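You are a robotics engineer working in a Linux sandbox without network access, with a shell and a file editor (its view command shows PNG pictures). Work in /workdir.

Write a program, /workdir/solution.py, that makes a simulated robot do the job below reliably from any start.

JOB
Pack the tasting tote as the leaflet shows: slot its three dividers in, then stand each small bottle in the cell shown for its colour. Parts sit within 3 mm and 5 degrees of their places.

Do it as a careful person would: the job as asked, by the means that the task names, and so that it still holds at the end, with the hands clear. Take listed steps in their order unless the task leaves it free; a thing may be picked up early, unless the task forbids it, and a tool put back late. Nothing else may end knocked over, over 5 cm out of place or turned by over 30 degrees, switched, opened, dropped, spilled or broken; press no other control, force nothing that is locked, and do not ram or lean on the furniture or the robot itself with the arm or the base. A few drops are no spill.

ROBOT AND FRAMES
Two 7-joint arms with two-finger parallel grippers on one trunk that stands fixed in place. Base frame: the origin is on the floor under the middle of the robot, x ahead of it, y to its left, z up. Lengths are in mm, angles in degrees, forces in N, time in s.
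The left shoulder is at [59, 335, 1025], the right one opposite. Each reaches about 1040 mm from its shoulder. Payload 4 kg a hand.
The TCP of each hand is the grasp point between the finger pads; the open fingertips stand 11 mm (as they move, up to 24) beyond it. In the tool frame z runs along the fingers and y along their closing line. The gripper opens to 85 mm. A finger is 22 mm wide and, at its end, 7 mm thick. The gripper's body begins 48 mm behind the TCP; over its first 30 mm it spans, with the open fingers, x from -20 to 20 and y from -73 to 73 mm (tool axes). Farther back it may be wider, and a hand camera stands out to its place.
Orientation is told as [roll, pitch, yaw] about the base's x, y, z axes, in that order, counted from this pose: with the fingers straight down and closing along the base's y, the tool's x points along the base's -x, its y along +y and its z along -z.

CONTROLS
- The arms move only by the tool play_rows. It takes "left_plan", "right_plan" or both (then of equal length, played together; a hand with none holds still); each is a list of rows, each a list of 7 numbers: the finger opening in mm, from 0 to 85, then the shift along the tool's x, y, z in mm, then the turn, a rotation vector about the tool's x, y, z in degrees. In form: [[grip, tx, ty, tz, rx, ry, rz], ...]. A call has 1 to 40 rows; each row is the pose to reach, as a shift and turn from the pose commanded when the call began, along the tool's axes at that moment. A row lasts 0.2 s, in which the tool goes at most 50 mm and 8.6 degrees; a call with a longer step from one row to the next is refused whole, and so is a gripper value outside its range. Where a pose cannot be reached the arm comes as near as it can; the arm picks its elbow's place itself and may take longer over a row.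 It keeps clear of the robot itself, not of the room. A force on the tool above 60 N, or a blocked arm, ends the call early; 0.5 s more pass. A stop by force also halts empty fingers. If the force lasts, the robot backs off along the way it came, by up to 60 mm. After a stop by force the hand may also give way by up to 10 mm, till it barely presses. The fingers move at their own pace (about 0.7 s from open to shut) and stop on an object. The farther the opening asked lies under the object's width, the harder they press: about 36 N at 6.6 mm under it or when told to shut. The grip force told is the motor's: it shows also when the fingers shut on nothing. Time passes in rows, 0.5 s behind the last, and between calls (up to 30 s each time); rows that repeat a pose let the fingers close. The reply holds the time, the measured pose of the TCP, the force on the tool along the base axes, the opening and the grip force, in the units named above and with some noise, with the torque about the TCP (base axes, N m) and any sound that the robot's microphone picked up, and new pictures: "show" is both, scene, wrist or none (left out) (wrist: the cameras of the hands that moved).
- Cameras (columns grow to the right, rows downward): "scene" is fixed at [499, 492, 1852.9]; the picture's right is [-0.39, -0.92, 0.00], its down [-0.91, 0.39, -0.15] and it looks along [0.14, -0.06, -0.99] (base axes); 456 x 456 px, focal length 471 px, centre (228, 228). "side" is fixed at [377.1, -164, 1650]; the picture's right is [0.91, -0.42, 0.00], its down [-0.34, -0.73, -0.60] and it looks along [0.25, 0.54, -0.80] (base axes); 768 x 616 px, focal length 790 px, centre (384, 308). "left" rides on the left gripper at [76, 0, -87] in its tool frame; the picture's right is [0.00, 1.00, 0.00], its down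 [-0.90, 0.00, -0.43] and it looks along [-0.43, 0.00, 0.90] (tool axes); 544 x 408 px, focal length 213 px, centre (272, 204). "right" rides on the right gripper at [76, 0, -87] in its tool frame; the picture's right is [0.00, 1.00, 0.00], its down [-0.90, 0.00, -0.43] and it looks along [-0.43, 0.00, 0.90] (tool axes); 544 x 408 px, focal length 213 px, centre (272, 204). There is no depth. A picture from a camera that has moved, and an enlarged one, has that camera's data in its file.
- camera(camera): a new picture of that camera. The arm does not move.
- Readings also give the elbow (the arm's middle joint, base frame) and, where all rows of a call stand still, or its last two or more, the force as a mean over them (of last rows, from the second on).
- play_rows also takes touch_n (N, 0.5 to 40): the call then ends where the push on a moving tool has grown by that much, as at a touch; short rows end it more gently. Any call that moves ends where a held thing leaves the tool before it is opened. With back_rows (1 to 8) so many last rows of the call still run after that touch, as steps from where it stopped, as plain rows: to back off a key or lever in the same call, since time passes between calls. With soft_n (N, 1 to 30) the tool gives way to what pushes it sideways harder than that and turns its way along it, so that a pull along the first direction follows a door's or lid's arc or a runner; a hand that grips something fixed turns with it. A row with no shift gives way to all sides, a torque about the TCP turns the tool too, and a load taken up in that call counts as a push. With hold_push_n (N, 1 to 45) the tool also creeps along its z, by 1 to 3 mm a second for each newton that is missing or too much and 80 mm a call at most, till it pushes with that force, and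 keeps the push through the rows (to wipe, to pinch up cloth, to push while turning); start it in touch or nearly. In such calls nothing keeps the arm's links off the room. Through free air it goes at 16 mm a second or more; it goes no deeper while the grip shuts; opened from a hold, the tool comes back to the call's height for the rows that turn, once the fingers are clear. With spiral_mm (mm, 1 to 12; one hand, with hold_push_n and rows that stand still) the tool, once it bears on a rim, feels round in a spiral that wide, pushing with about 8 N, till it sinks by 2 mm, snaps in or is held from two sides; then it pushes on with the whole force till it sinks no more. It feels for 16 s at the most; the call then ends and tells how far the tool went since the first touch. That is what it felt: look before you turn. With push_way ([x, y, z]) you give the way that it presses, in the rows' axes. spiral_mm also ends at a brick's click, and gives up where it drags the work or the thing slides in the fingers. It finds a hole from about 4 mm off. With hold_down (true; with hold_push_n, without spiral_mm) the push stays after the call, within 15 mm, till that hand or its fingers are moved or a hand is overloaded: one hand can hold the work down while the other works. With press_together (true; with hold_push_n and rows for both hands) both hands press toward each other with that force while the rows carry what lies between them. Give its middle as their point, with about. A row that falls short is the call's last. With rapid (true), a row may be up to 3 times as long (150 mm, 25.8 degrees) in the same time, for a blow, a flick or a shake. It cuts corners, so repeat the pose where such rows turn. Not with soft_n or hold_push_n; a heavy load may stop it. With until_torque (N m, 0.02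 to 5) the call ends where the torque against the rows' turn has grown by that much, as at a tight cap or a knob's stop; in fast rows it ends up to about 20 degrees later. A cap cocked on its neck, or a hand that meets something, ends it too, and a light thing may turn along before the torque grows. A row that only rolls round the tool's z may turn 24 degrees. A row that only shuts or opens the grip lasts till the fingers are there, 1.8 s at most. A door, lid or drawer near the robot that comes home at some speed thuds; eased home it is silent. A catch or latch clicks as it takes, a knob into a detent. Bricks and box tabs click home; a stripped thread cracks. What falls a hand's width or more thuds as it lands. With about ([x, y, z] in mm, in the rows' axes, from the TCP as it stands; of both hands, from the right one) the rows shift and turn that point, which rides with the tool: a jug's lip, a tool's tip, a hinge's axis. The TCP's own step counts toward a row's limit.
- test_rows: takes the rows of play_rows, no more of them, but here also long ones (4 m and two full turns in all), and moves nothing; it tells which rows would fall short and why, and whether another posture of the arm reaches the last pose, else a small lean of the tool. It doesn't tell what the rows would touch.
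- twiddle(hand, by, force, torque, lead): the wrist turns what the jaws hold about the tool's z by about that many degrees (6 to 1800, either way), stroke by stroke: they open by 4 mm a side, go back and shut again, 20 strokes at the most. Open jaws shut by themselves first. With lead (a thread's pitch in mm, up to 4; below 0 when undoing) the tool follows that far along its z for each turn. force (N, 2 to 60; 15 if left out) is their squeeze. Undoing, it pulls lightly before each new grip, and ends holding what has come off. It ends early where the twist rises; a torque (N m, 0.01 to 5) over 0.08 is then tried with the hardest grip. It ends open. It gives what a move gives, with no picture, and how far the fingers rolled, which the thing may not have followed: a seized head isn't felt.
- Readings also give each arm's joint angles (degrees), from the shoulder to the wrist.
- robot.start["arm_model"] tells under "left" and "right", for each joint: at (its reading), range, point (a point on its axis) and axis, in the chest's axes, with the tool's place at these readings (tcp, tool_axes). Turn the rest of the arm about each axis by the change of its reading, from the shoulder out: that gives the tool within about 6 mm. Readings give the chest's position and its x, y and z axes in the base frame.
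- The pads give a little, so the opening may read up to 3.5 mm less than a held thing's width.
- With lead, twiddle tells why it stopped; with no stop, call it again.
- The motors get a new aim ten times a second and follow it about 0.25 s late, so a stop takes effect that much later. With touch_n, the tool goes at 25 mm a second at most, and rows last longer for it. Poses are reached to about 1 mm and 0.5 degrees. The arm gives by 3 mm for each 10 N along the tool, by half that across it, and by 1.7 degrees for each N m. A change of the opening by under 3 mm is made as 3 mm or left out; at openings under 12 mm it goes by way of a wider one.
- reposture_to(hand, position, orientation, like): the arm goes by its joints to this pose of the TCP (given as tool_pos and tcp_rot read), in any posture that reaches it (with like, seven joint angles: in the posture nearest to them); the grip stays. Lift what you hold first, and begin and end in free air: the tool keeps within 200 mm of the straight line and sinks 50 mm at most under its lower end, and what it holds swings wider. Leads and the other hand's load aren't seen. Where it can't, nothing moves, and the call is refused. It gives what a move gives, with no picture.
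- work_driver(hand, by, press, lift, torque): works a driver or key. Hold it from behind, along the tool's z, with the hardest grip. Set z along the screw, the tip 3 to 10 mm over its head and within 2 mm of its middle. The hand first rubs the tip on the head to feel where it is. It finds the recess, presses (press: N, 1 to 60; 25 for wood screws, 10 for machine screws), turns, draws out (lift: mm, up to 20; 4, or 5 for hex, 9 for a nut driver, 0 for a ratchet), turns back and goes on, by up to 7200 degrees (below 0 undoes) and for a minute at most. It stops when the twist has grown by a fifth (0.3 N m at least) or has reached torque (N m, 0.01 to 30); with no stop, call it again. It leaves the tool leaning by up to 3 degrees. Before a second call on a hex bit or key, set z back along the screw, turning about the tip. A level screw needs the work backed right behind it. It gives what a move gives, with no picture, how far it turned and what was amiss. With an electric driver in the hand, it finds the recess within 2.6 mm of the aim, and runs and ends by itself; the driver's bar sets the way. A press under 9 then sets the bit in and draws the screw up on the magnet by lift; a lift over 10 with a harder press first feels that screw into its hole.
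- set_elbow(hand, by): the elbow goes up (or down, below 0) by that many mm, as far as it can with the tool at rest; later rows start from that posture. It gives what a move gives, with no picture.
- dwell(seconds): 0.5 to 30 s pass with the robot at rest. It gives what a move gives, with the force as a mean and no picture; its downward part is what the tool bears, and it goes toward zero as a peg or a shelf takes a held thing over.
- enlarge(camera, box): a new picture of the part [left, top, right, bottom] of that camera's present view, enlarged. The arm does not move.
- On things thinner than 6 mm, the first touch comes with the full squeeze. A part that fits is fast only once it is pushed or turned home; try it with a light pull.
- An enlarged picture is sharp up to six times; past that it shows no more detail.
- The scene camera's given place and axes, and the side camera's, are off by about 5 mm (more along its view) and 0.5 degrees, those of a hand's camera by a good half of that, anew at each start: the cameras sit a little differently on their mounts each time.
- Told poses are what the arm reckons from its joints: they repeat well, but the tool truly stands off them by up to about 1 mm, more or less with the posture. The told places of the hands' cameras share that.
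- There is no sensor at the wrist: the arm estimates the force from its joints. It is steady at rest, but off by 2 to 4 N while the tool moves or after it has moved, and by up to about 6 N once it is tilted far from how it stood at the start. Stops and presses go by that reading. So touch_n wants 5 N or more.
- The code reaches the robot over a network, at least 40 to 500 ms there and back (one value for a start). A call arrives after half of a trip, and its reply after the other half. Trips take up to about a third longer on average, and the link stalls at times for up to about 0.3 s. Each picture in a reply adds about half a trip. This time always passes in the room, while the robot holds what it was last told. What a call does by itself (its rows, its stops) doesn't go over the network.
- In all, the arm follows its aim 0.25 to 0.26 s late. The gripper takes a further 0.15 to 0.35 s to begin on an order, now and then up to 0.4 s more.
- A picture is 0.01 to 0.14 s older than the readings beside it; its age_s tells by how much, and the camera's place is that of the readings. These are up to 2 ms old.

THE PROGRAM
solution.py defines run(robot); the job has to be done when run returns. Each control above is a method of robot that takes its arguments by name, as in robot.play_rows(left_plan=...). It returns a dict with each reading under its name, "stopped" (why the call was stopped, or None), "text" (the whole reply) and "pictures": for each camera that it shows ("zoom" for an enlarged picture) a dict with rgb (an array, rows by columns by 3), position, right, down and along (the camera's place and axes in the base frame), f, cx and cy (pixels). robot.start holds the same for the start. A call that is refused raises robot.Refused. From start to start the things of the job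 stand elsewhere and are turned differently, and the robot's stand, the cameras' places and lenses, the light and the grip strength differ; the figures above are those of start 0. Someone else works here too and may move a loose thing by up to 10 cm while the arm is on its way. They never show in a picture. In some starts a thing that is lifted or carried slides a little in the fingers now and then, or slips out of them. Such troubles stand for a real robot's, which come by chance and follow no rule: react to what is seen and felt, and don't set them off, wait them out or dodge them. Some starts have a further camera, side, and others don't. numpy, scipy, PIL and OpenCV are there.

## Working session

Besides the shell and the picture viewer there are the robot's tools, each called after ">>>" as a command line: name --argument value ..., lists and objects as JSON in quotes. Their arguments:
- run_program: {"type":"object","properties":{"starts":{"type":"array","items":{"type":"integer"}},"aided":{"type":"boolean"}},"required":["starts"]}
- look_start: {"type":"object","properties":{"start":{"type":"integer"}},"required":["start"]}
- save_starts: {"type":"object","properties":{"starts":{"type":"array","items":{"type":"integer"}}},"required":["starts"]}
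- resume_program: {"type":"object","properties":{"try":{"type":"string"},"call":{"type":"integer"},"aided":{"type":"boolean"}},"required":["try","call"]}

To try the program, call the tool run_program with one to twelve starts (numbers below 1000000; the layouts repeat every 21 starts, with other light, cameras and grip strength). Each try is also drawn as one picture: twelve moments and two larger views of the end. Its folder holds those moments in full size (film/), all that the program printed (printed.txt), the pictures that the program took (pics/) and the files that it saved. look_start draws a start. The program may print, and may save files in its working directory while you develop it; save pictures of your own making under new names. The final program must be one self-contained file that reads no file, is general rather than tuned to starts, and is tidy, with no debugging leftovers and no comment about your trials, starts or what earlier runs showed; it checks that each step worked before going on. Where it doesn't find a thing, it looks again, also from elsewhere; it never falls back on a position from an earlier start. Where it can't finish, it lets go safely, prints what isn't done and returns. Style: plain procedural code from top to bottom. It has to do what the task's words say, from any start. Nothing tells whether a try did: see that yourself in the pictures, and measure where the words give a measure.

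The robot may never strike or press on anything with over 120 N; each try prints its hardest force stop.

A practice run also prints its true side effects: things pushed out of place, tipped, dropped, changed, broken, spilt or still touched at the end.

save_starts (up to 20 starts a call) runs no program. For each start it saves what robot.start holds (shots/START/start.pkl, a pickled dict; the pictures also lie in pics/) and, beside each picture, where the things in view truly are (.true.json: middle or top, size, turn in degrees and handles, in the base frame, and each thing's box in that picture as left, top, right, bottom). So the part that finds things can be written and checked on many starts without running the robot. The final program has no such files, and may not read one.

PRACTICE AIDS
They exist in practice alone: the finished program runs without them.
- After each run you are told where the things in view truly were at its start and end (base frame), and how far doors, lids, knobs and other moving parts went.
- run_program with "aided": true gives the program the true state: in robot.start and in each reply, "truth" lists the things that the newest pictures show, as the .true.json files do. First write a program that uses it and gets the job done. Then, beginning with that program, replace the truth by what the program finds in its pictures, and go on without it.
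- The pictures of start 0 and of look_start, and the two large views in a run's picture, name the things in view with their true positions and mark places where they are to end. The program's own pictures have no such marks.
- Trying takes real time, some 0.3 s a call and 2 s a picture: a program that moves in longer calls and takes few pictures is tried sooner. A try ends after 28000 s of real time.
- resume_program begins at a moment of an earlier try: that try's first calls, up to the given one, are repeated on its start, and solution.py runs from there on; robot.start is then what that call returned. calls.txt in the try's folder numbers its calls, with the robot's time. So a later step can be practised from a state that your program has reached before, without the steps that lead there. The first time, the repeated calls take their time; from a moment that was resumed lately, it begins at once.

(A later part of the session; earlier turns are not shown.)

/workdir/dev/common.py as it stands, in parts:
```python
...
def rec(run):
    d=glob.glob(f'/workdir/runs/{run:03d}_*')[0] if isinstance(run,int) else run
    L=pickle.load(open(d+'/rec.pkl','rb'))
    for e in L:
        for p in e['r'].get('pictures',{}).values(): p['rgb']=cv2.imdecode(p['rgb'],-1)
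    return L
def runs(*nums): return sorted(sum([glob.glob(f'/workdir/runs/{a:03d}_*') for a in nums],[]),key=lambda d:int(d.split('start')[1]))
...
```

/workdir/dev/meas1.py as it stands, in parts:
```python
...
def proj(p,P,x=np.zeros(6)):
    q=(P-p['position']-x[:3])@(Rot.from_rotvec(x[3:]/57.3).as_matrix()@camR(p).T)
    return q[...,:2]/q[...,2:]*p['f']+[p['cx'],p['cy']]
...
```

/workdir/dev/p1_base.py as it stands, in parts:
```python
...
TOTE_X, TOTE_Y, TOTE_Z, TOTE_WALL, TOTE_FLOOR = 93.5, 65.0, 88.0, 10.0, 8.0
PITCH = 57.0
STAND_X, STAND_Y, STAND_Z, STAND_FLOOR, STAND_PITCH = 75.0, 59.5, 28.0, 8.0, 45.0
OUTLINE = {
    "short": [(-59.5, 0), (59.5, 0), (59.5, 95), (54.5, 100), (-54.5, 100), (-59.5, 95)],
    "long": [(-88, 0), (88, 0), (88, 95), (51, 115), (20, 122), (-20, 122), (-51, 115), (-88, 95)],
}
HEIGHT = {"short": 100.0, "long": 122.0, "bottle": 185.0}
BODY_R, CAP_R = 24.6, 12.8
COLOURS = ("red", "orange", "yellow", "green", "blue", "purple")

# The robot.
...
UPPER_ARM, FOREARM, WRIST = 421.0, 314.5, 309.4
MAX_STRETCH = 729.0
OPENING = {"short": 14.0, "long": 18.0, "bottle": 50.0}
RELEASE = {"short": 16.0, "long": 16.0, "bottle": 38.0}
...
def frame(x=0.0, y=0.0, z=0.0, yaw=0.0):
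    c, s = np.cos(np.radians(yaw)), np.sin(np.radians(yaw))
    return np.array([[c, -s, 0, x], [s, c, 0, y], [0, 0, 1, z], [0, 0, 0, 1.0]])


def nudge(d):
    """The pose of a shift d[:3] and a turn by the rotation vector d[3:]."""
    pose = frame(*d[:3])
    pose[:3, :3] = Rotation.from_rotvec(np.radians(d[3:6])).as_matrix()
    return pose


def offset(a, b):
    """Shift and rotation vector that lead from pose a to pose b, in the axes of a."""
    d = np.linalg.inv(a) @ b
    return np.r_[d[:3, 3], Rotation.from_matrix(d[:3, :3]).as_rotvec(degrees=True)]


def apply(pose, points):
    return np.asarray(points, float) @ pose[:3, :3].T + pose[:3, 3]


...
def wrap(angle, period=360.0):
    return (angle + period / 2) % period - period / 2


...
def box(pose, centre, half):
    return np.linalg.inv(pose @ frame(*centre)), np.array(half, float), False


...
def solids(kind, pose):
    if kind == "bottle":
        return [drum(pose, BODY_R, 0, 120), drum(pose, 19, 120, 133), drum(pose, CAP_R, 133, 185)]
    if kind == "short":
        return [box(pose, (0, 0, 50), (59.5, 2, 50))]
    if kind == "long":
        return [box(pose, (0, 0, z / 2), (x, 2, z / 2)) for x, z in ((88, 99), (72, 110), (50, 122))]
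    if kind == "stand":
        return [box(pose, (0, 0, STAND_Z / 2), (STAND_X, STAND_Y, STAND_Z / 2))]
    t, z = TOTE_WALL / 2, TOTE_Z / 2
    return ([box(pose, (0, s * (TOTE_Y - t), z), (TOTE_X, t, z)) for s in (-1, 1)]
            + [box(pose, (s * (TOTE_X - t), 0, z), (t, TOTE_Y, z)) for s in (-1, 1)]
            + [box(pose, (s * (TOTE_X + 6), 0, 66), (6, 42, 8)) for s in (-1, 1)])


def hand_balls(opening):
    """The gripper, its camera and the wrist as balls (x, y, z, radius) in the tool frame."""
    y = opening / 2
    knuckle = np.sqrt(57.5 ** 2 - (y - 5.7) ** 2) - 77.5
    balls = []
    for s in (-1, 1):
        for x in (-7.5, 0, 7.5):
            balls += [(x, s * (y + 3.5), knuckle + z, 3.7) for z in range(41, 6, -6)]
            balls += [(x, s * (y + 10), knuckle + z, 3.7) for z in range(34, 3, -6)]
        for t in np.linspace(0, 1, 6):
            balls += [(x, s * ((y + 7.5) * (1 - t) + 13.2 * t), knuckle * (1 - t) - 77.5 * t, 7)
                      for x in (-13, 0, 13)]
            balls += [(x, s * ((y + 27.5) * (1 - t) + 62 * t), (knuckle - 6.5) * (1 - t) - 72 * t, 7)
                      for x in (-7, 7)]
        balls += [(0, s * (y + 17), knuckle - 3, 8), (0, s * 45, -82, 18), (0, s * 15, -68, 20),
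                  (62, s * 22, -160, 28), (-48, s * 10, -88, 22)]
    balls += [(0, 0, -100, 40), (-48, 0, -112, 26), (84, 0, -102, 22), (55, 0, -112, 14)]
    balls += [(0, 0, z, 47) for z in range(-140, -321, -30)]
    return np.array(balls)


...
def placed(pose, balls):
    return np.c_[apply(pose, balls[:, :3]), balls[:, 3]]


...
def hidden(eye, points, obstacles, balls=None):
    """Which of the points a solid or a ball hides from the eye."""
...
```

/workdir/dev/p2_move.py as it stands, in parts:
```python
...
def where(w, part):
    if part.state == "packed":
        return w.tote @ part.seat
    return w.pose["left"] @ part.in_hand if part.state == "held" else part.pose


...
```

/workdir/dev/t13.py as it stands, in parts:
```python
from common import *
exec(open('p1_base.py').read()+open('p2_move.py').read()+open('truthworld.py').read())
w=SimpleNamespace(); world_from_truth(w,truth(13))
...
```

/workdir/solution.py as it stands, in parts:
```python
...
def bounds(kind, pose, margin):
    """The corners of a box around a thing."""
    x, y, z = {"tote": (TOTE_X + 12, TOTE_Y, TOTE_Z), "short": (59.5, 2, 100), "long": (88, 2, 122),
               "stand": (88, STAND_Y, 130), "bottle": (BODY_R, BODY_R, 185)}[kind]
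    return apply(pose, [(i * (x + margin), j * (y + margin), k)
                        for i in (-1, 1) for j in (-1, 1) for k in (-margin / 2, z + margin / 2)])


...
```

```bash
cd /workdir/dev; cat > p3_cam.py <<'E'
# ---------------------------------------------------------------- pictures

def camera_pose(picture):
    pose = frame(*picture["position"])
    axes = np.array([picture["right"], picture["down"], picture["along"]]).T
    pose[:3, :3] = Rotation.from_matrix(axes).as_matrix()
    return pose


def look(w, hand, around=None):
    """Take a picture with a hand's camera, enlarged so that it just holds the given points."""
    if around is None:
        return make_view(w, hand, w.robot.camera(camera=hand)["pictures"][hand])
    first = w.robot.start["pictures"][hand]
    q = apply(np.linalg.inv(w.hands[hand].pose @ w.hands[hand].camera), around)
    pixels = q[:, :2] / np.maximum(q[:, 2:], 1) * first["f"] + (first["cx"], first["cy"])
    full = np.array(first["rgb"].shape[1::-1], float)
    half = full / 2 * np.clip((np.ptp(pixels, axis=0) / full).max(), 1 / 6, 1)
    middle = np.clip((pixels.min(0) + pixels.max(0)) / 2, half, full - half)
    reply = w.robot.enlarge(camera=hand, box=np.r_[middle - half, middle + half].tolist())
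    return make_view(w, hand, reply["pictures"]["zoom"])


def make_view(w, hand, picture):
    worker = w.hands["left"]
    return SimpleNamespace(
        hand=w.hands[hand], rgb=picture["rgb"].astype(np.float32), told=camera_pose(picture), f=picture["f"],
        centre=np.array([picture["cx"], picture["cy"]]) - 0.5, paints=None,
        fingers=placed(worker.pose, hand_balls(worker.width)))


def eye_pose(view):
    return view.told @ view.hand.mount


def project(view, points):
    """The pixels of points, and the points in the camera's frame."""
    q = apply(np.linalg.inv(eye_pose(view)), points)
    return q[..., :2] / np.maximum(q[..., 2:], 1) * view.f + view.centre, q


def inside(view, pixels, margin=0):
    return ((pixels >= margin) & (pixels <= np.array(view.rgb.shape[1::-1]) - 1 - margin)).all(-1)


def sample(image, pixels):
    """The image's values at an array of pixels (rows, columns, 2)."""
    return cv2.remap(image, pixels.astype(np.float32), None, cv2.INTER_LINEAR, borderMode=cv2.BORDER_REPLICATE)


def bounds(thing, margin):
    """The corners of a box around a thing."""
    x, y, z = EXTENT[thing.kind]
    return apply(where(thing), [(i * (x + margin), j * (y + margin), k)
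                                for i in (-1, 1) for j in (-1, 1) for k in (-margin / 2, z + margin / 2)])


# ---------------------------------------------------------------- finding things by colour

def balance(view):
    """Take a camera's colour gains from the table top, the bluer part of the work area."""
    pixels, _ = project(view, np.mgrid[X_RANGE[0]:X_RANGE[1]:10, Y_RANGE[0]:Y_RANGE[1]:10, TABLE:TABLE + 1]
                        .reshape(3, -1).T)
    colours = sample(view.rgb, pixels[None, inside(view, pixels)])[0]
    blueness = (colours[:, 2] - colours[:, 0]) / (colours.sum(1) + 60)
    view.hand.gain = np.array(PAINTS["table"][0]) / np.median(colours[blueness > np.percentile(blueness, 40)], 0)


def tint(rgb):
    """Two measures of hue and a weak one of brightness."""
    return np.log(np.asarray(rgb, np.float32) + 10) @ np.float32([[1, 0, 0.1], [-1, -1, 0.1], [0, 1, 0.1]])


def paint(view, names):
    """For each pixel, how likely it shows one of the named paints."""
    if view.paints is None:
        seen = tint(cv2.GaussianBlur(view.rgb, None, 0.7) * view.hand.gain)
        miss = np.array([np.min([((seen - t) ** 2).sum(-1) for t in tint(shades)], 0)
                         for shades in PAINTS.values()])
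        odds = np.exp((miss.min(0) - miss) / 0.01)
        view.paints = dict(zip(PAINTS, odds / odds.sum(0)))
    return sum(view.paints[name] for name in names)


def likeness(views, marks, poses):
    """For each pose, how well the marks (points, paints) fall on their paints."""
    score = np.zeros(len(poses))
    for view in views:
        into = (np.linalg.inv(eye_pose(view)) @ poses)[:, :3].astype(np.float32)
        for points, names in marks:
            q = into @ np.c_[points, np.ones(len(points))].T.astype(np.float32)
            u, v = (q[:, :2] / np.maximum(q[:, 2:], 1) * view.f + view.centre[:, None] + 1.5).astype(int).swapaxes(0, 1)
            image = np.pad(paint(view, names), 1, constant_values=0.4)
            score += image[v.clip(0, image.shape[0] - 1), u.clip(0, image.shape[1] - 1)].sum(1)
    return score / len(views) / sum(len(points) for points, _ in marks)


def pose_grid(xs, ys, z, yaws):
    poses = np.array([frame(z=z, yaw=yaw) for yaw in yaws])[None].repeat(len(xs) * len(ys), 0)
    poses[:, :, :2, 3] = np.stack(np.meshgrid(xs, ys), -1).reshape(-1, 1, 2)
    return poses.reshape(-1, 4, 4)


def climb(views, marks, pose, spread):
    """Improve a pose by trying ever smaller changes. Returns the score and the pose."""
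    random = np.random.default_rng(0)
    for scale in (1, 0.7, 0.5, 0.35, 0.25, 0.15):
        steps = random.normal(size=(300, 6)) * spread * scale
        scores = likeness(views, marks, pose @ nudge(steps))
        pose = pose @ nudge(steps[np.argsort(scores)[-15:]].mean(0))
    return likeness(views, marks, pose[None])[0], pose


def search(views, marks, poses, spread=(6, 6, 0, 0, 0, 5)):
    """The best score and pose, starting from a list of rough poses."""
    scores = likeness(views, marks, poses)
    found = []
    for _ in range(4):
        best = poses[np.argmax(scores)]
        found.append(climb(views, marks, best, np.array(spread)))
        scores[(np.linalg.norm(poses[:, :3, 3] - best[:3, 3], axis=1) < 25)
               & (np.abs(poses[:, :3, :3] - best[:3, :3]).max((1, 2)) < 0.5)] = 0
    return max(found, key=lambda f: f[0])


def ring(radius, z, count=8):
    angles = np.arange(count) * 2 * np.pi / count
    return np.c_[radius * np.cos(angles), radius * np.sin(angles), np.full(count, z)]


def border(corners, step):
    """Points along a closed polygon."""
    corners = np.array(corners, float)
    return np.vstack([np.linspace(a, b, int(np.ceil(np.linalg.norm(b - a) / step)), endpoint=False)
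                      for a, b in zip(corners, np.roll(corners, -1, 0))])


def rectangle(x, y, z):
    return [(-x, -y, z), (x, -y, z), (x, y, z), (-x, y, z)]


def marks(w, thing):
    """Points on a thing, each with the paints that may show there."""
    if thing.kind == "bottle":
        return [(np.vstack([ring(9, 184), ring(8, 168, 4), ring(8, 150, 4)]), [thing.colour]),
                (ring(21, 108), [thing.colour, "dark"]), (ring(18, 20), [thing.colour, "dark", "paper"])]
    if thing.kind in OUTLINE:
        middle = np.array([0, 0, EXTENT[thing.kind][2] / 2])
        edge = border([(x, 0, z) for x, z in OUTLINE[thing.kind]], 45)
        return [(np.vstack([middle + (edge - middle) * 0.92, middle + (edge[::2] - middle) * 0.55]), ["board"])]
    x, y, z = (TOTE_X, TOTE_Y, TOTE_Z) if thing.kind == "tote" else EXTENT["stand"]
    carried = [part for part in w.parts if part.on is thing]
    names = ["wood"] + ["board"] * bool(carried)
    names += [name for part in carried if part.kind == "bottle" for name in (part.colour, "dark")]
    found = [(np.vstack([border(rectangle(x - 3, y - 3, z), 30), border(rectangle(x - 4, y - 4, 4), 60),
                         rectangle(x / 2, y / 2, z)]), list(set(names)))]
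    for part in carried:
        points, names = marks(w, part)[0]
        found.append((apply(part.pose, points[points[:, 2] > z]), names))
    return found


# ---------------------------------------------------------------- measuring things by their edges

def line(a, b):
    a, b = np.array(a, float), np.array(b, float)
    count = max(3, int(np.linalg.norm(b - a) / 2.5))
    return a + (b - a) * ((np.arange(count) + 1) / (count + 1))[:, None]


def prism_edges(corners, depth, eye):
    """The edges of a convex prism that face the eye."""
    corners, depth = np.array(corners, float), np.array(depth, float)
    following = np.roll(corners, -1, 0)
    outward = np.cross(following - corners, depth)
    outward *= np.sign(((corners - corners.mean(0)) * outward).sum(1))[:, None]
    side_seen = ((eye - corners) * outward).sum(1) > 0
    edges = []
    for shift, face_seen in ((0, (eye - corners[0]) @ depth < 0), (depth, (eye - corners[0] - depth) @ depth > 0)):
        edges += [line(a + shift, b + shift) for a, b, seen in zip(corners, following, side_seen) if seen or face_seen]
    if np.linalg.norm(depth) > 10:
        edges += [line(a, a + depth) for a, seen in zip(corners, side_seen ^ np.roll(side_seen, 1)) if seen]
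    return edges


def bottle_edges(eye):
    """The top of the cap, the sides of cap and body, and the body's round ends where they stand out."""
    towards, distance = np.arctan2(eye[1], eye[0]), np.hypot(eye[0], eye[1])
    edges = [ring(CAP_R, 185, 32)]
    for radius, low, high in ((CAP_R, 143, 185), (BODY_R, 6, 100)):
        half = np.arccos(min(1, radius / distance))
        for angle in (towards - half, towards + half) if half > 0.6 else ():
            x, y = radius * np.cos(angle), radius * np.sin(angle)
            edges.append(line((x, y, low), (x, y, high)))
    half = np.arccos(min(1, BODY_R / distance))
    arcs = [(1.5, np.linspace(-half, half, 20))] if half > 0.6 else []
    if eye[2] - 105 > 3 * distance:
        arcs.append((103, np.linspace(half, 2 * np.pi - half, 40)))
    return edges + [np.c_[BODY_R * np.cos(towards + a), BODY_R * np.sin(towards + a), z + 0 * a] for z, a in arcs]


def edges(kind, eye):
    """A thing's edges as rows of points in its own frame, as seen from the eye."""
    if kind == "bottle":
        return bottle_edges(eye)
    if kind in OUTLINE:
        slots = [line((x + side, np.copysign(2, eye[1]), low), (x + side, np.copysign(2, eye[1]), high))
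                 for x, low, high in SLOTS[kind] for side in (-2.6, 2.6)]
        return prism_edges([(x, -2, z) for x, z in OUTLINE[kind]], (0, 4, 0), eye) + slots * bool(abs(eye[1]) > 60)
    x, y, z = (TOTE_X, TOTE_Y, TOTE_Z) if kind == "tote" else EXTENT["stand"]
    return prism_edges(rectangle(x, y, 0), (0, 0, z), eye)


def leverage(view, pose, points, normals):
    """How far edge points move across their edges, in pixels, as the thing and as the camera moves."""
    _, q = project(view, apply(pose, points))
    pull = np.c_[normals, -(normals * q[:, :2]).sum(1) / q[:, 2]] * (view.f / q[:, 2:])
    own = pull @ eye_pose(view)[:3, :3].T @ pose[:3, :3]
    return np.c_[own, np.radians(np.cross(points, own))], -np.c_[pull, np.radians(np.cross(q, pull))]


def scan(w, view, thing, pieces, reach):
    """Read the contrast across the visible edges of pieces that move with a thing, up to reach mm away."""
    pose, eye = where(thing), eye_pose(view)[:3, 3]
    scale = view.f / np.linalg.norm(apply(pose, (0, 0, EXTENT[thing.kind][2] / 2)) - eye)
    steps = np.arange(-int(2 * reach * scale) - 8, int(2 * reach * scale) + 9) / 2
    rows = []
    for piece in pieces:
        place = where(piece)
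        lines = [apply(place, e) for e in edges(piece.kind, apply(np.linalg.inv(place), eye))]
        blocked = hidden(eye, np.vstack(lines), surroundings(w, piece, with_held=True), view.fingers)
        for points, unseen in zip(lines, np.split(blocked, np.cumsum([len(e) for e in lines]))):
            pixels, q = project(view, points)
            along = np.gradient(pixels, axis=0)
            length = np.linalg.norm(along, axis=1)
            seen = ~unseen & inside(view, pixels, 3) & (q[:, 2] > 30) & (length > 0.5 * scale)
            if seen.sum() < 3:
                continue
            normals = along[seen, ::-1] * (1, -1) / length[seen, None]
            colours = sample(view.rgb, pixels[seen, None] + steps[:, None] * normals[:, None])
            slope = gaussian_filter1d(uniform_filter1d(colours, 3, axis=0), 2, axis=1, order=1)
            contrast = 2 * np.linalg.norm(slope, axis=2) / (colours.mean((1, 2))[:, None] + 25)
            rows.append((apply(np.linalg.inv(pose), points[seen]), normals, (normals * pixels[seen]).sum(1), contrast))
    if not rows:
        return None
    points, normals, levels, contrast = (np.concatenate(column) for column in zip(*rows))
    return SimpleNamespace(view=view, points=points, normals=normals, levels=levels, contrast=contrast,
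                           steps=steps, scale=scale)


def lock_on(w, views, thing, pieces, spread):
    """Move a thing, within the spread, to where most of its edges lie on edges in the pictures."""
    spread = np.array(spread, float)
    lever = np.array([1, 1, 1, 2, 2, 1.6])
    axes = [np.linspace(-s, s, 2 * int(np.ceil(s * k)) + 1) for s, k in zip(spread, lever)]
    tries = np.stack(np.meshgrid(*axes), -1).reshape(-1, 6)
    score = -1e-3 * np.abs(tries).sum(1)
    for found in filter(None, (scan(w, view, thing, pieces, (spread * lever).sum()) for view in views)):
        strength = gaussian_filter1d(found.contrast / (found.contrast + 0.06), found.scale, axis=1)
        shifts = tries @ leverage(found.view, where(thing), found.points, found.normals)[0].T
        columns = np.rint(2 * (shifts - found.steps[0])).astype(int).clip(0, len(found.steps) - 1)
        score += strength[np.arange(len(strength)), columns].sum(1)
    thing.pose = thing.pose @ nudge(tries[np.argmax(score)])


def match(found):
    """Shift each scanned point's level onto the nearest clear edge, and weigh it."""
    c = found.contrast
    peaks = (c[:, 1:-1] > c[:, :-2]) & (c[:, 1:-1] >= c[:, 2:]) & (c[:, 1:-1] > 0.02)
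    appeal = peaks * np.sqrt(c[:, 1:-1]) * np.exp(-0.5 * (found.steps[1:-1] / (1 + found.scale)) ** 2)
    k = appeal.argmax(1) + 1
    before, peak, after = (c[np.arange(len(c)), k + i] for i in (-1, 0, 1))
    part = ((after - before) / np.maximum(2 * (2 * peak - before - after), 1e-9)).clip(-0.5, 0.5)
    found.levels = found.levels + found.steps[k] + part / 2
    found.weights = peaks.any(1) * peak / (peak + 0.03)
    return found


def adjust(thing, matches, first, doubt, mounts=()):
    """Least squares for a thing's pose, and for some hands' camera mounts, near their first values.

    Returns the share of the edge points that fit, and the remaining doubt in the pose."""
    prior = 1 / np.maximum(np.r_[doubt, np.tile(MOUNT_DOUBT, len(mounts))], 1e-4) ** 2
    for softness in (6, 3, 1.5, 1, 1, 1):
        normal = np.diag(prior)
        gain = -prior * np.concatenate([offset(first, thing.pose)] + [offset(np.eye(4), h.mount) for h in mounts])
        fitting = []
        for found in matches:
            pose, noise = where(thing), 0.4 + 0.3 * found.scale
            miss = (found.levels - (project(found.view, apply(pose, found.points))[0] * found.normals).sum(1)) / noise
            by_thing, by_camera = leverage(found.view, pose, found.points, found.normals)
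            rows = np.hstack([by_thing] + [by_camera * (h is found.view.hand) for h in mounts]) / noise
            weights = 0.1 * found.weights / (1 + (miss / softness) ** 2)
            normal += rows.T @ (rows * weights[:, None])
            gain += rows.T @ (miss * weights)
            fitting.append((np.abs(miss) < 1.5) & (found.weights > 0))
        step = np.linalg.solve(normal, gain)
        thing.pose = thing.pose @ nudge(step[:6])
        for k, hand in enumerate(mounts):
            hand.mount = hand.mount @ nudge(step[6 * k + 6:6 * k + 12])
    share = np.concatenate(fitting).mean() if matches else 0.0
    return share, np.sqrt(np.diag(np.linalg.inv(normal))[:6])


def measure(w, views, thing, spread, pieces=None):
    """Fit a thing to its edges. The spread tells how far it may be off, along and about its axes."""
    pieces = pieces or [thing]
    lock_on(w, views, thing, pieces, spread)
    first = thing.pose
    for _ in range(3):
        matches = [match(found) for found in (scan(w, view, thing, pieces, 2) for view in views) if found]
        share, doubt = adjust(thing, matches, first, spread)
    return SimpleNamespace(share=share, doubt=doubt, matches=matches)


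E
python3 - <<'E'
s=open('p1_base.py').read()
s=s.replace('''HEIGHT = {"short": 100.0, "long": 122.0, "bottle": 185.0}
BODY_R, CAP_R = 24.6, 12.8
COLOURS = ("red", "orange", "yellow", "green", "blue", "purple")
''','''SLOTS = {"short": [(0, 50, 94)], "long": [(-PITCH / 2, 10, 51), (PITCH / 2, 10, 51)]}
BODY_R, CAP_R = 24.6, 12.8
EXTENT = {"tote": (TOTE_X + 12, TOTE_Y, TOTE_Z), "stand": (75.0, 59.5, 28.0), "short": (59.5, 2.0, 100.0),
          "long": (88.0, 2.0, 122.0), "bottle": (BODY_R, BODY_R, 185.0)}

# The table's height, and the part of it that is searched.
TABLE, X_RANGE, Y_RANGE = 740.0, (480, 980), (-160, 900)

# What things look like in shade and light, once a picture is balanced on the table's colour.
COLOURS = ("red", "orange", "yellow", "green", "blue", "purple")
PAINTS = {
    "table": [(92, 106, 116), (60, 69, 75)],
    "wood": [(127, 105, 70), (180, 152, 108), (72, 56, 32)],
    "board": [(65, 44, 25), (43, 27, 11), (108, 76, 50)],
    "dark": [(29, 31, 26), (10, 12, 6), (30, 27, 17), (52, 52, 48), (44, 23, 31)],
    "paper": [(205, 202, 188), (115, 112, 102)],
    "red": [(149, 54, 49), (118, 32, 28), (170, 100, 94)],
    "orange": [(137, 69, 17), (183, 114, 65), (166, 90, 34)],
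    "yellow": [(131, 105, 14), (185, 162, 75), (166, 137, 32)],
    "green": [(92, 140, 88), (32, 69, 30), (62, 122, 60)],
    "blue": [(80, 105, 155), (22, 40, 72), (45, 77, 135)],
    "purple": [(75, 42, 90), (45, 25, 54), (105, 78, 118)],
}
''')
s=s.replace("STAND_X, STAND_Y, STAND_Z, STAND_FLOOR, STAND_PITCH = 75.0, 59.5, 28.0, 8.0, 45.0","STAND_FLOOR, STAND_PITCH = 8.0, 45.0")
s=s.replace("return [box(pose, (0, 0, STAND_Z / 2), (STAND_X, STAND_Y, STAND_Z / 2))]","x, y, z = EXTENT[kind]\n        return [box(pose, (0, 0, z / 2), (x, y, z / 2))]")
s=s.replace("MAX_STRETCH = 729.0","MAX_STRETCH = 729.0\nMOUNT_DOUBT = (2.5, 2.5, 3.5, 0.3, 0.3, 0.3)")
s=s.replace('''    """The pose of a shift d[:3] and a turn by the rotation vector d[3:]."""
    pose = frame(*d[:3])
    pose[:3, :3] = Rotation.from_rotvec(np.radians(d[3:6])).as_matrix()
    return pose''','''    """The pose of a shift d[:3] and a turn by the rotation vector d[3:], or one for each row of d."""
    d = np.asarray(d, float)
    pose = np.tile(np.eye(4), d.shape[:-1] + (1, 1))
    pose[..., :3, :3] = Rotation.from_rotvec(np.radians(d[..., 3:])).as_matrix()
    pose[..., :3, 3] = d[..., :3]
    return pose''')
s=s.replace('''def hand_balls(opening):''','''def where(thing):
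    """A thing's pose in the base frame. Its own pose counts from what it is on."""
    return thing.pose if thing.on is None else where(thing.on) @ thing.pose


def surroundings(w, without=None, with_held=False):
    """The solids of all that is known to stand on the table."""
    things = [t for t in [w.tote, w.stand] + w.parts if t is not without and t.pose is not None]
    return [s for t in things if with_held or t.on is not w.hands["left"] for s in solids(t.kind, where(t))]


def hand_balls(opening):''')
open('p1_base.py','w').write(s)
E
cat > replay.py <<'E'
from common import *
import time,sys
exec(open('p1_base.py').read()+open('p3_cam.py').read())
NAMES={'raspberry':'red','rosehip':'orange','dandelion':'yellow','gooseberry':'green','blueberry':'blue','elderberry':'purple'}
def tpose(t): return frame(t['centre'][0],t['centre'][1],t['centre'][2]-t['size'][2]/2,t['yaw'])
def rnote(w,r):
    for n,h in w.hands.items():
        if n+'_tool_pos' in r:
            h.pose=frame(*r[n+'_tool_pos']); h.pose[:3,:3]=Rotation.from_euler('xyz',r[n+'_tcp_rot'],degrees=True).as_matrix()@np.diag([-1.,1,-1]); h.width=r[n+'_grip_width']
def new_world():
    w=SimpleNamespace(hands={n:SimpleNamespace(name=n,on=None,mount=np.eye(4)) for n in('left','right')})
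    w.tote=SimpleNamespace(kind='tote',pose=None,on=None); w.stand=SimpleNamespace(kind='stand',pose=None,on=None); w.parts=[]
    return w
def frames(d):
    L=rec(d); w=new_world(); out=[]; known={}
    for i,e in enumerate(L):
        rnote(w,e['r'])
        T=e['r'].get('truth',[])
        for n in {t['name'] for t in T}:
            ts=[t for t in T if t['name']==n]
            if n=='short divider' and len(ts)==1 and len(known.get(n,[]))==2:
                ts=ts+[max(known[n],key=lambda k:np.linalg.norm(np.array(k['centre'])-ts[0]['centre']))]
            known[n]=ts
        if e['name'] in('camera','enlarge') and e['kw']['camera'] in w.hands:
            v=make_view(w,e['kw']['camera'],list(e['r']['pictures'].values())[0]); v.i=i; v.T=[t for ts in known.values() for t in ts]; v.tag=e['tag']; v.full=e['name']=='camera'; v.tool=w.hands['left'].pose; v.width=w.hands['left'].width
            out.append(v)
    return L,w,out
def tget(v,key): return [t for t in v.T if key in t['name']]
def draw(w,v,things,matches=(),s=1):
    im=cv2.resize(v.rgb.astype(np.uint8),None,fx=s,fy=s,interpolation=cv2.INTER_CUBIC)
    for t in things:
        f=scan(w,v,t,[t],1)
        if f:
            for u in project(v,apply(where(t),f.points))[0]: cv2.circle(im,tuple(((u+.5)*s-.5).round().astype(int).tolist()),0 if s<2 else 1,(0,255,255),-1)
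    return im
E
cat > t_search.py <<'E'
from replay import *
ims=[]
for d in runs(8,9,10):
    L,w,V=frames(d); t0=time.time()
    vs=V[:2]; balance(vs[1]); balance(V[2])
    xs,ys=np.arange(*X_RANGE,12),np.arange(*Y_RANGE,12)
    s,P=search(vs,marks(w,w.tote),pose_grid(xs,ys,TABLE,range(0,180,12))); w.tote.pose=P
    e=offset(tpose(tget(V[2],'tote')[0]),P); out=f'{d.split("start")[1]:3s} tote {s:.2f} {e[0]:4.0f}{e[1]:4.0f}{wrap(e[5],180):4.0f}'
    for k,y in (('short',-45),('short',0),('long',45)): w.parts.append(SimpleNamespace(kind=k,on=w.stand,pose=frame(0,y,8)@nudge([0,0,0,-2,0,0])))
    s,P=search(vs,marks(w,w.stand),pose_grid(xs,ys,TABLE,range(0,360,15))); w.stand.pose=P
    e=offset(tpose(tget(V[2],'long')[0]),where(w.parts[2])@frame(y=2)); out+=f' | stand {s:.2f} {e[0]:4.0f}{e[1]:4.0f}{e[5]:4.0f} |'
    for n,c in NAMES.items():
        b=SimpleNamespace(kind='bottle',colour=c,on=None,pose=None); w.parts.append(b)
        s,P=search(vs,marks(w,b),pose_grid(np.arange(*X_RANGE,7),np.arange(*Y_RANGE,7),TABLE,[0]),(4,4,0,0,0,0)); b.pose=P
        out+=f' {c[:3]} {s:.2f} {np.linalg.norm(P[:2,3]-tget(V[2],n)[0]["centre"][:2]):3.0f}'
    print(out,round(time.time()-t0,1),w.hands['left'].gain.round(2),w.hands['right'].gain.round(2))
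E
python3 t_search.py
```

```text
1   tote 0.90   -0   7  -0 | stand 0.77   -5 -96-179 | red 0.98   3 ora 0.92   6 yel 0.83   2 gre 0.96   3 blu 0.89   5 pur 0.92   7 1.5 [1.16 1.17 1.16] [1.11 1.19 1.22]
2   tote 0.93    1   3  -0 | stand 0.83   -1  -0   0 | red 0.89   9 ora 0.74   5 yel 0.91   6 gre 0.99   5 blu 0.96   2 pur 0.92   7 1.5 [1.1  1.11 1.05] [1.02 1.05 1.01]
3   tote 0.92   -3   5   1 | stand 0.80   -6  -4   1 | red 0.95   1 ora 0.74  12 yel 0.90   6 gre 0.96   4 blu 0.91   6 pur 0.68   3 1.3 [1.24 1.18 1.15] [1.02 0.98 0.95]
4   tote 0.79    4  -2   0 | stand 0.72   -3 -93-179 | red 0.88   2 ora 0.89   2 yel 0.91   2 gre 0.96   4 blu 0.93   2 pur 0.94   2 1.3 [1.15 1.13 1.1 ] [1.07 1.02 0.95]
5   tote 0.93   -1   4   0 | stand 0.77   -5  -0   0 | red 0.97   5 ora 0.94   5 yel 0.73   4 gre 0.84   3 blu 0.90   3 pur 0.96   1 1.3 [1.06 1.07 1.08] [1.09 1.11 1.11]
6   tote 0.87    1  -1  -1 | stand 0.81   -2  -1   1 | red 0.81   4 ora 0.91   4 yel 0.75  14 gre 0.98   1 blu 0.89   4 pur 0.95   3 1.2 [1.18 1.16 1.15] [1.01 1.02 1.04]
7   tote 0.79    6   2   0 | stand 0.80   -3 -96-179 | red 0.91   5 ora 0.92   4 yel 0.68   6 gre 0.96   6 blu 0.85   4 pur 0.94   9 1.1 [1.26 1.27 1.29] [1. 1. 1.]
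8   tote 0.78    2  -3   1 | stand 0.75   -3   4   1 | red 0.93   6 ora 0.95   9 yel 0.76   6 gre 0.84  10 blu 0.87   4 pur 0.91   7 1.2 [1.25 1.19 1.12] [0.95 0.94 0.9 ]
9   tote 0.91   -5   4  -0 | stand 0.84   -5 -93-178 | red 0.97   4 ora 0.90   6 yel 0.83   7 gre 0.91   6 blu 0.82   5 pur 0.95   5 1.2 [1.09 1.1  1.13] [0.87 0.88 0.9 ]
10  tote 0.89    1   0  -0 | stand 0.85   -1  -1   0 | red 0.95   3 ora 0.96   3 yel 0.94   2 gre 0.80   6 blu 0.87   2 pur 0.94   5 1.2 [1.15 1.16 1.14] [0.94 1.06 1.09]
11  tote 0.87   -1  -1   0 | stand 0.84   -1  -1   1 | red 0.95   7 ora 0.85   6 yel 0.76   6 gre 0.93   7 blu 0.93   5 pur 0.93   2 1.3 [1.15 1.16 1.15] [1.06 1.07 1.07]
12  tote 0.85   -0   7   0 | stand 0.81   -3  -4   0 | red 0.93   7 ora 0.84   7 yel 0.92   5 gre 0.79  11 blu 0.84   4 pur 0.75   6 1.2 [1.   1.   0.97] [0.86 0.91 0.9 ]
14  tote 0.86   -4  -3  -0 | stand 0.82   -2  -4   0 | red 0.78   5 ora 0.73  11 yel 0.92   7 gre 0.87   3 blu 0.92   7 pur 0.91   8 1.4 [0.97 1.01 1.01] [1.02 1.06 1.07]
15  tote 0.93   -2   3   0 | stand 0.78    1  -1   0 | red 0.97   6 ora 0.78   3 yel 0.97   2 gre 0.75   2 blu 0.93   4 pur 0.97   0 1.3 [1.13 1.1  1.09] [0.96 1.01 1.06]
16  tote 0.89   -4   3   0 | stand 0.79   -3 -90-180 | red 0.95   6 ora 0.97   6 yel 0.81   5 gre 0.81   7 blu 0.87   4 pur 0.96   1 1.3 [0.98 1.02 1.  ] [0.91 0.93 0.91]
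17  tote 0.93    1  -2  -1 | stand 0.73    2 -88-180 | red 0.83  10 ora 0.83   3 yel 0.90   3 gre 0.93   2 blu 0.93   4 pur 0.80   7 1.2 [0.85 0.87 0.87] [0.73 0.78 0.81]
18  tote 0.88    2  -0  -0 | stand 0.78   -1  -2  -0 | red 0.96   8 ora 0.86   5 yel 0.92   3 gre 0.90   6 blu 0.91   4 pur 0.70   6 1.3 [1.13 1.15 1.14] [1.1  1.05 0.99]
19  tote 0.85   -2   3   0 | stand 0.76   -3 -93-180 | red 0.81   5 ora 0.83   1 yel 0.93   3 gre 0.96   2 blu 0.80   1 pur 0.94   2 1.3 [0.82 0.82 0.82] [0.75 0.78 0.8 ]
20  tote 0.95   -5  -4   0 | stand 0.78   -2   4   1 | red 0.97   7 ora 0.91   3 yel 0.87   6 gre 0.95   9 blu 0.78   5 pur 0.77   4 1.3 [1.03 1.09 1.09] [1.06 1.08 1.06]
21  tote 0.80   -6  -3   1 | stand 0.83   -3  -0   1 | red 0.97   7 ora 0.85   4 yel 0.82  10 gre 0.95   7 blu 0.89   6 pur 0.95   3 1.3 [0.98 1.   1.01] [0.94 0.98 0.99]
22  tote 0.91   -4   3   0 | stand 0.73    2 -95-178 | red 0.97   5 ora 0.79   6 yel 0.85   5 gre 0.95   2 blu 0.84   4 pur 0.92   7 1.2 [0.85 0.87 0.91] [0.97 0.99 1.04]
```

```bash
cd /workdir; ls; ls dev; wc -l dev/*.py; cat dev/p1_base.py
```

```text
dev
pics
runs
shots
solution.py
start0
aided_job.py
col.pkl
col1.py
col2.py
col3.py
common.py
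e1.py
e2.py
e3.py
events.py
leafmont.py
leafs1.png
lib0.py
m.png
m2.png
m_scene1.png
m_scene2.png
m_side1.png
meas1.py
meas2.py
p1_base.py
p2_move.py
p3_cam.py
recorder.py
replay.py
t13.py
t_search.py
tplan.py
truthworld.py
  149 dev/aided_job.py
   43 dev/col1.py
   16 dev/col2.py
   19 dev/col3.py
   29 dev/common.py
   29 dev/e1.py
   59 dev/e2.py
   53 dev/e3.py
   25 dev/events.py
   19 dev/leafmont.py
   46 dev/lib0.py
   25 dev/meas1.py
   18 dev/meas2.py
  217 dev/p1_base.py
  181 dev/p2_move.py
  315 dev/p3_cam.py
   29 dev/recorder.py
   35 dev/replay.py
   16 dev/t13.py
   16 dev/t_search.py
   13 dev/tplan.py
   19 dev/truthworld.py
 1371 total
"""Pack the tasting tote: three dividers into their grooves, then six bottles into their cells.

The left hand does the work. The right hand stands aside, and its camera shows how each part
hangs in the left fingers. Lengths are in mm and angles in degrees. A pose is a 4 x 4 matrix.
"""
from types import SimpleNamespace

import cv2
import numpy as np
from scipy.ndimage import gaussian_filter1d, uniform_filter1d
from scipy.spatial.transform import Rotation

# The parts, each in its own frame: origin in the middle of its underside, z up.
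# The tote's long side runs along x, and its label faces -y.
TOTE_X, TOTE_Y, TOTE_Z, TOTE_WALL, TOTE_FLOOR = 93.5, 65.0, 88.0, 10.0, 8.0
PITCH = 57.0
STAND_FLOOR, STAND_PITCH = 8.0, 45.0
OUTLINE = {
    "short": [(-59.5, 0), (59.5, 0), (59.5, 95), (54.5, 100), (-54.5, 100), (-59.5, 95)],
    "long": [(-88, 0), (88, 0), (88, 95), (51, 115), (20, 122), (-20, 122), (-51, 115), (-88, 95)],
}
SLOTS = {"short": [(0, 50, 94)], "long": [(-PITCH / 2, 10, 51), (PITCH / 2, 10, 51)]}
BODY_R, CAP_R = 24.6, 12.8
EXTENT = {"tote": (TOTE_X + 12, TOTE_Y, TOTE_Z), "stand": (75.0, 59.5, 28.0), "short": (59.5, 2.0, 100.0),
          "long": (88.0, 2.0, 122.0), "bottle": (BODY_R, BODY_R, 185.0)}

# The table's height, and the part of it that is searched.
TABLE, X_RANGE, Y_RANGE = 740.0, (480, 980), (-160, 900)

# What things look like in shade and light, once a picture is balanced on the table's colour.
COLOURS = ("red", "orange", "yellow", "green", "blue", "purple")
PAINTS = {
    "table": [(92, 106, 116), (60, 69, 75)],
    "wood": [(127, 105, 70), (180, 152, 108), (72, 56, 32)],
    "board": [(65, 44, 25), (43, 27, 11), (108, 76, 50)],
    "dark": [(29, 31, 26), (10, 12, 6), (30, 27, 17), (52, 52, 48), (44, 23, 31)],
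    "paper": [(205, 202, 188), (115, 112, 102)],
    "red": [(149, 54, 49), (118, 32, 28), (170, 100, 94)],
    "orange": [(137, 69, 17), (183, 114, 65), (166, 90, 34)],
    "yellow": [(131, 105, 14), (185, 162, 75), (166, 137, 32)],
    "green": [(92, 140, 88), (32, 69, 30), (62, 122, 60)],
    "blue": [(80, 105, 155), (22, 40, 72), (45, 77, 135)],
    "purple": [(75, 42, 90), (45, 25, 54), (105, 78, 118)],
}

# The robot.
SHOULDER = np.array([59.0, 335.0, 1025.0])
UPPER_ARM, FOREARM, WRIST = 421.0, 314.5, 309.4
MAX_STRETCH = 729.0
MOUNT_DOUBT = (2.5, 2.5, 3.5, 0.3, 0.3, 0.3)
OPENING = {"short": 14.0, "long": 18.0, "bottle": 50.0}
RELEASE = {"short": 16.0, "long": 16.0, "bottle": 38.0}


class Trouble(Exception):
    """A step failed in a way that the program cannot put right."""


# ---------------------------------------------------------------- geometry

def frame(x=0.0, y=0.0, z=0.0, yaw=0.0):
    c, s = np.cos(np.radians(yaw)), np.sin(np.radians(yaw))
    return np.array([[c, -s, 0, x], [s, c, 0, y], [0, 0, 1, z], [0, 0, 0, 1.0]])


def nudge(d):
    """The pose of a shift d[:3] and a turn by the rotation vector d[3:], or one for each row of d."""
    d = np.asarray(d, float)
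    pose = np.tile(np.eye(4), d.shape[:-1] + (1, 1))
    pose[..., :3, :3] = Rotation.from_rotvec(np.radians(d[..., 3:])).as_matrix()
    pose[..., :3, 3] = d[..., :3]
    return pose


def offset(a, b):
    """Shift and rotation vector that lead from pose a to pose b, in the axes of a."""
    d = np.linalg.inv(a) @ b
    return np.r_[d[:3, 3], Rotation.from_matrix(d[:3, :3]).as_rotvec(degrees=True)]


def apply(pose, points):
    return np.asarray(points, float) @ pose[:3, :3].T + pose[:3, 3]


def raised(pose, dz):
    return frame(z=dz) @ pose


def heading(pose):
    """The compass direction of a pose's x axis."""
    return np.degrees(np.arctan2(pose[1, 0], pose[0, 0]))


def bearing(origin, point):
    return np.degrees(np.arctan2(point[1] - origin[1], point[0] - origin[0]))


def wrap(angle, period=360.0):
    return (angle + period / 2) % period - period / 2


def hand_pose(point, azimuth, lean):
    """The fingers point down and lean towards the azimuth; the camera is on that side."""
    return frame(*point, azimuth) @ nudge([0, 0, 0, 0, -lean, 0]) @ np.diag([1.0, -1, -1, 1])


# ---------------------------------------------------------------- solids

def box(pose, centre, half):
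    return np.linalg.inv(pose @ frame(*centre)), np.array(half, float), False


def drum(pose, radius, low, high):
    return (np.linalg.inv(pose @ frame(z=(low + high) / 2)),
            np.array([radius, radius, (high - low) / 2]), True)


def solids(kind, pose):
    if kind == "bottle":
        return [drum(pose, BODY_R, 0, 120), drum(pose, 19, 120, 133), drum(pose, CAP_R, 133, 185)]
    if kind == "short":
        return [box(pose, (0, 0, 50), (59.5, 2, 50))]
    if kind == "long":
        return [box(pose, (0, 0, z / 2), (x, 2, z / 2)) for x, z in ((88, 99), (72, 110), (50, 122))]
    if kind == "stand":
        x, y, z = EXTENT[kind]
        return [box(pose, (0, 0, z / 2), (x, y, z / 2))]
    t, z = TOTE_WALL / 2, TOTE_Z / 2
    return ([box(pose, (0, s * (TOTE_Y - t), z), (TOTE_X, t, z)) for s in (-1, 1)]
            + [box(pose, (s * (TOTE_X - t), 0, z), (t, TOTE_Y, z)) for s in (-1, 1)]
            + [box(pose, (s * (TOTE_X + 6), 0, 66), (6, 42, 8)) for s in (-1, 1)])


def where(thing):
    """A thing's pose in the base frame. Its own pose counts from what it is on."""
    return thing.pose if thing.on is None else where(thing.on) @ thing.pose


def surroundings(w, without=None, with_held=False):
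    """The solids of all that is known to stand on the table."""
    things = [t for t in [w.tote, w.stand] + w.parts if t is not without and t.pose is not None]
    return [s for t in things if with_held or t.on is not w.hands["left"] for s in solids(t.kind, where(t))]


def hand_balls(opening):
    """The gripper, its camera and the wrist as balls (x, y, z, radius) in the tool frame."""
    y = opening / 2
    knuckle = np.sqrt(57.5 ** 2 - (y - 5.7) ** 2) - 77.5
    balls = []
    for s in (-1, 1):
        for x in (-7.5, 0, 7.5):
            balls += [(x, s * (y + 3.5), knuckle + z, 3.7) for z in range(41, 6, -6)]
            balls += [(x, s * (y + 10), knuckle + z, 3.7) for z in range(34, 3, -6)]
        for t in np.linspace(0, 1, 6):
            balls += [(x, s * ((y + 7.5) * (1 - t) + 13.2 * t), knuckle * (1 - t) - 77.5 * t, 7)
                      for x in (-13, 0, 13)]
            balls += [(x, s * ((y + 27.5) * (1 - t) + 62 * t), (knuckle - 6.5) * (1 - t) - 72 * t, 7)
                      for x in (-7, 7)]
        balls += [(0, s * (y + 17), knuckle - 3, 8), (0, s * 45, -82, 18), (0, s * 15, -68, 20),
                  (62, s * 22, -160, 28), (-48, s * 10, -88, 22)]
    balls += [(0, 0, -100, 40), (-48, 0, -112, 26), (84, 0, -102, 22), (55, 0, -112, 14)]
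    balls += [(0, 0, z, 47) for z in range(-140, -321, -30)]
    return np.array(balls)


def part_balls(kind):
    """A part as balls in its own frame."""
    if kind == "bottle":
        ring = [(20 * np.cos(a), 20 * np.sin(a), 4, 4.6) for a in np.arange(12) * np.pi / 6]
        return np.array(ring + [(0, 0, z, BODY_R) for z in range(25, 116, 15)]
                        + [(0, 0, z, CAP_R) for z in (145, 160, 172)])
    half = OUTLINE[kind][1][0] - 2
    return np.array([(x, 0, z, 2.0) for x in np.linspace(-half, half, 11) for z in range(2, 100, 19)])


def placed(pose, balls):
    return np.c_[apply(pose, balls[:, :3]), balls[:, 3]]


def clearance(balls, obstacles):
    """The least gap between the balls and the solids."""
    least = 99.0
    for inverse, half, is_round in obstacles:
        q = np.abs(apply(inverse, balls[:, :3]))
        if is_round:
            q = np.c_[np.hypot(q[:, 0], q[:, 1]), q[:, 2]] - half[1:]
        else:
            q -= half
        gap = np.linalg.norm(np.maximum(q, 0), axis=1) + np.minimum(q.max(1), 0) - balls[:, 3]
        least = min(least, gap.min())
    return least


def hidden(eye, points, obstacles, balls=None):
    """Which of the points a solid or a ball hides from the eye."""
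    out = np.zeros(len(points), bool)
    length = np.linalg.norm(points - eye, axis=1)
    end = 1 - 1.0 / length
    for inverse, half, is_round in obstacles:
        a = apply(inverse, eye)
        d = apply(inverse, points) - a + 1e-9
        t0, t1 = (-half - a) / d, (half - a) / d
        enter = np.maximum(np.minimum(t0, t1).max(1), 0)
        leave = np.minimum(np.maximum(t0, t1).min(1), end)
        hit = enter < leave
        if is_round:
            t = np.clip(-(d[:, :2] @ a[:2]) / (d[:, :2] ** 2).sum(1), enter, leave)
            hit &= np.linalg.norm(a[:2] + t[:, None] * d[:, :2], axis=1) < half[0]
        out |= hit
    if balls is not None:
        c = balls[:, :3] - eye
        along = (points - eye) / length[:, None] @ c.T
        miss = (c ** 2).sum(1) - along ** 2
        out |= ((miss < balls[:, 3] ** 2) & (along > 0) & (along < length[:, None])).any(1)
    return out
```

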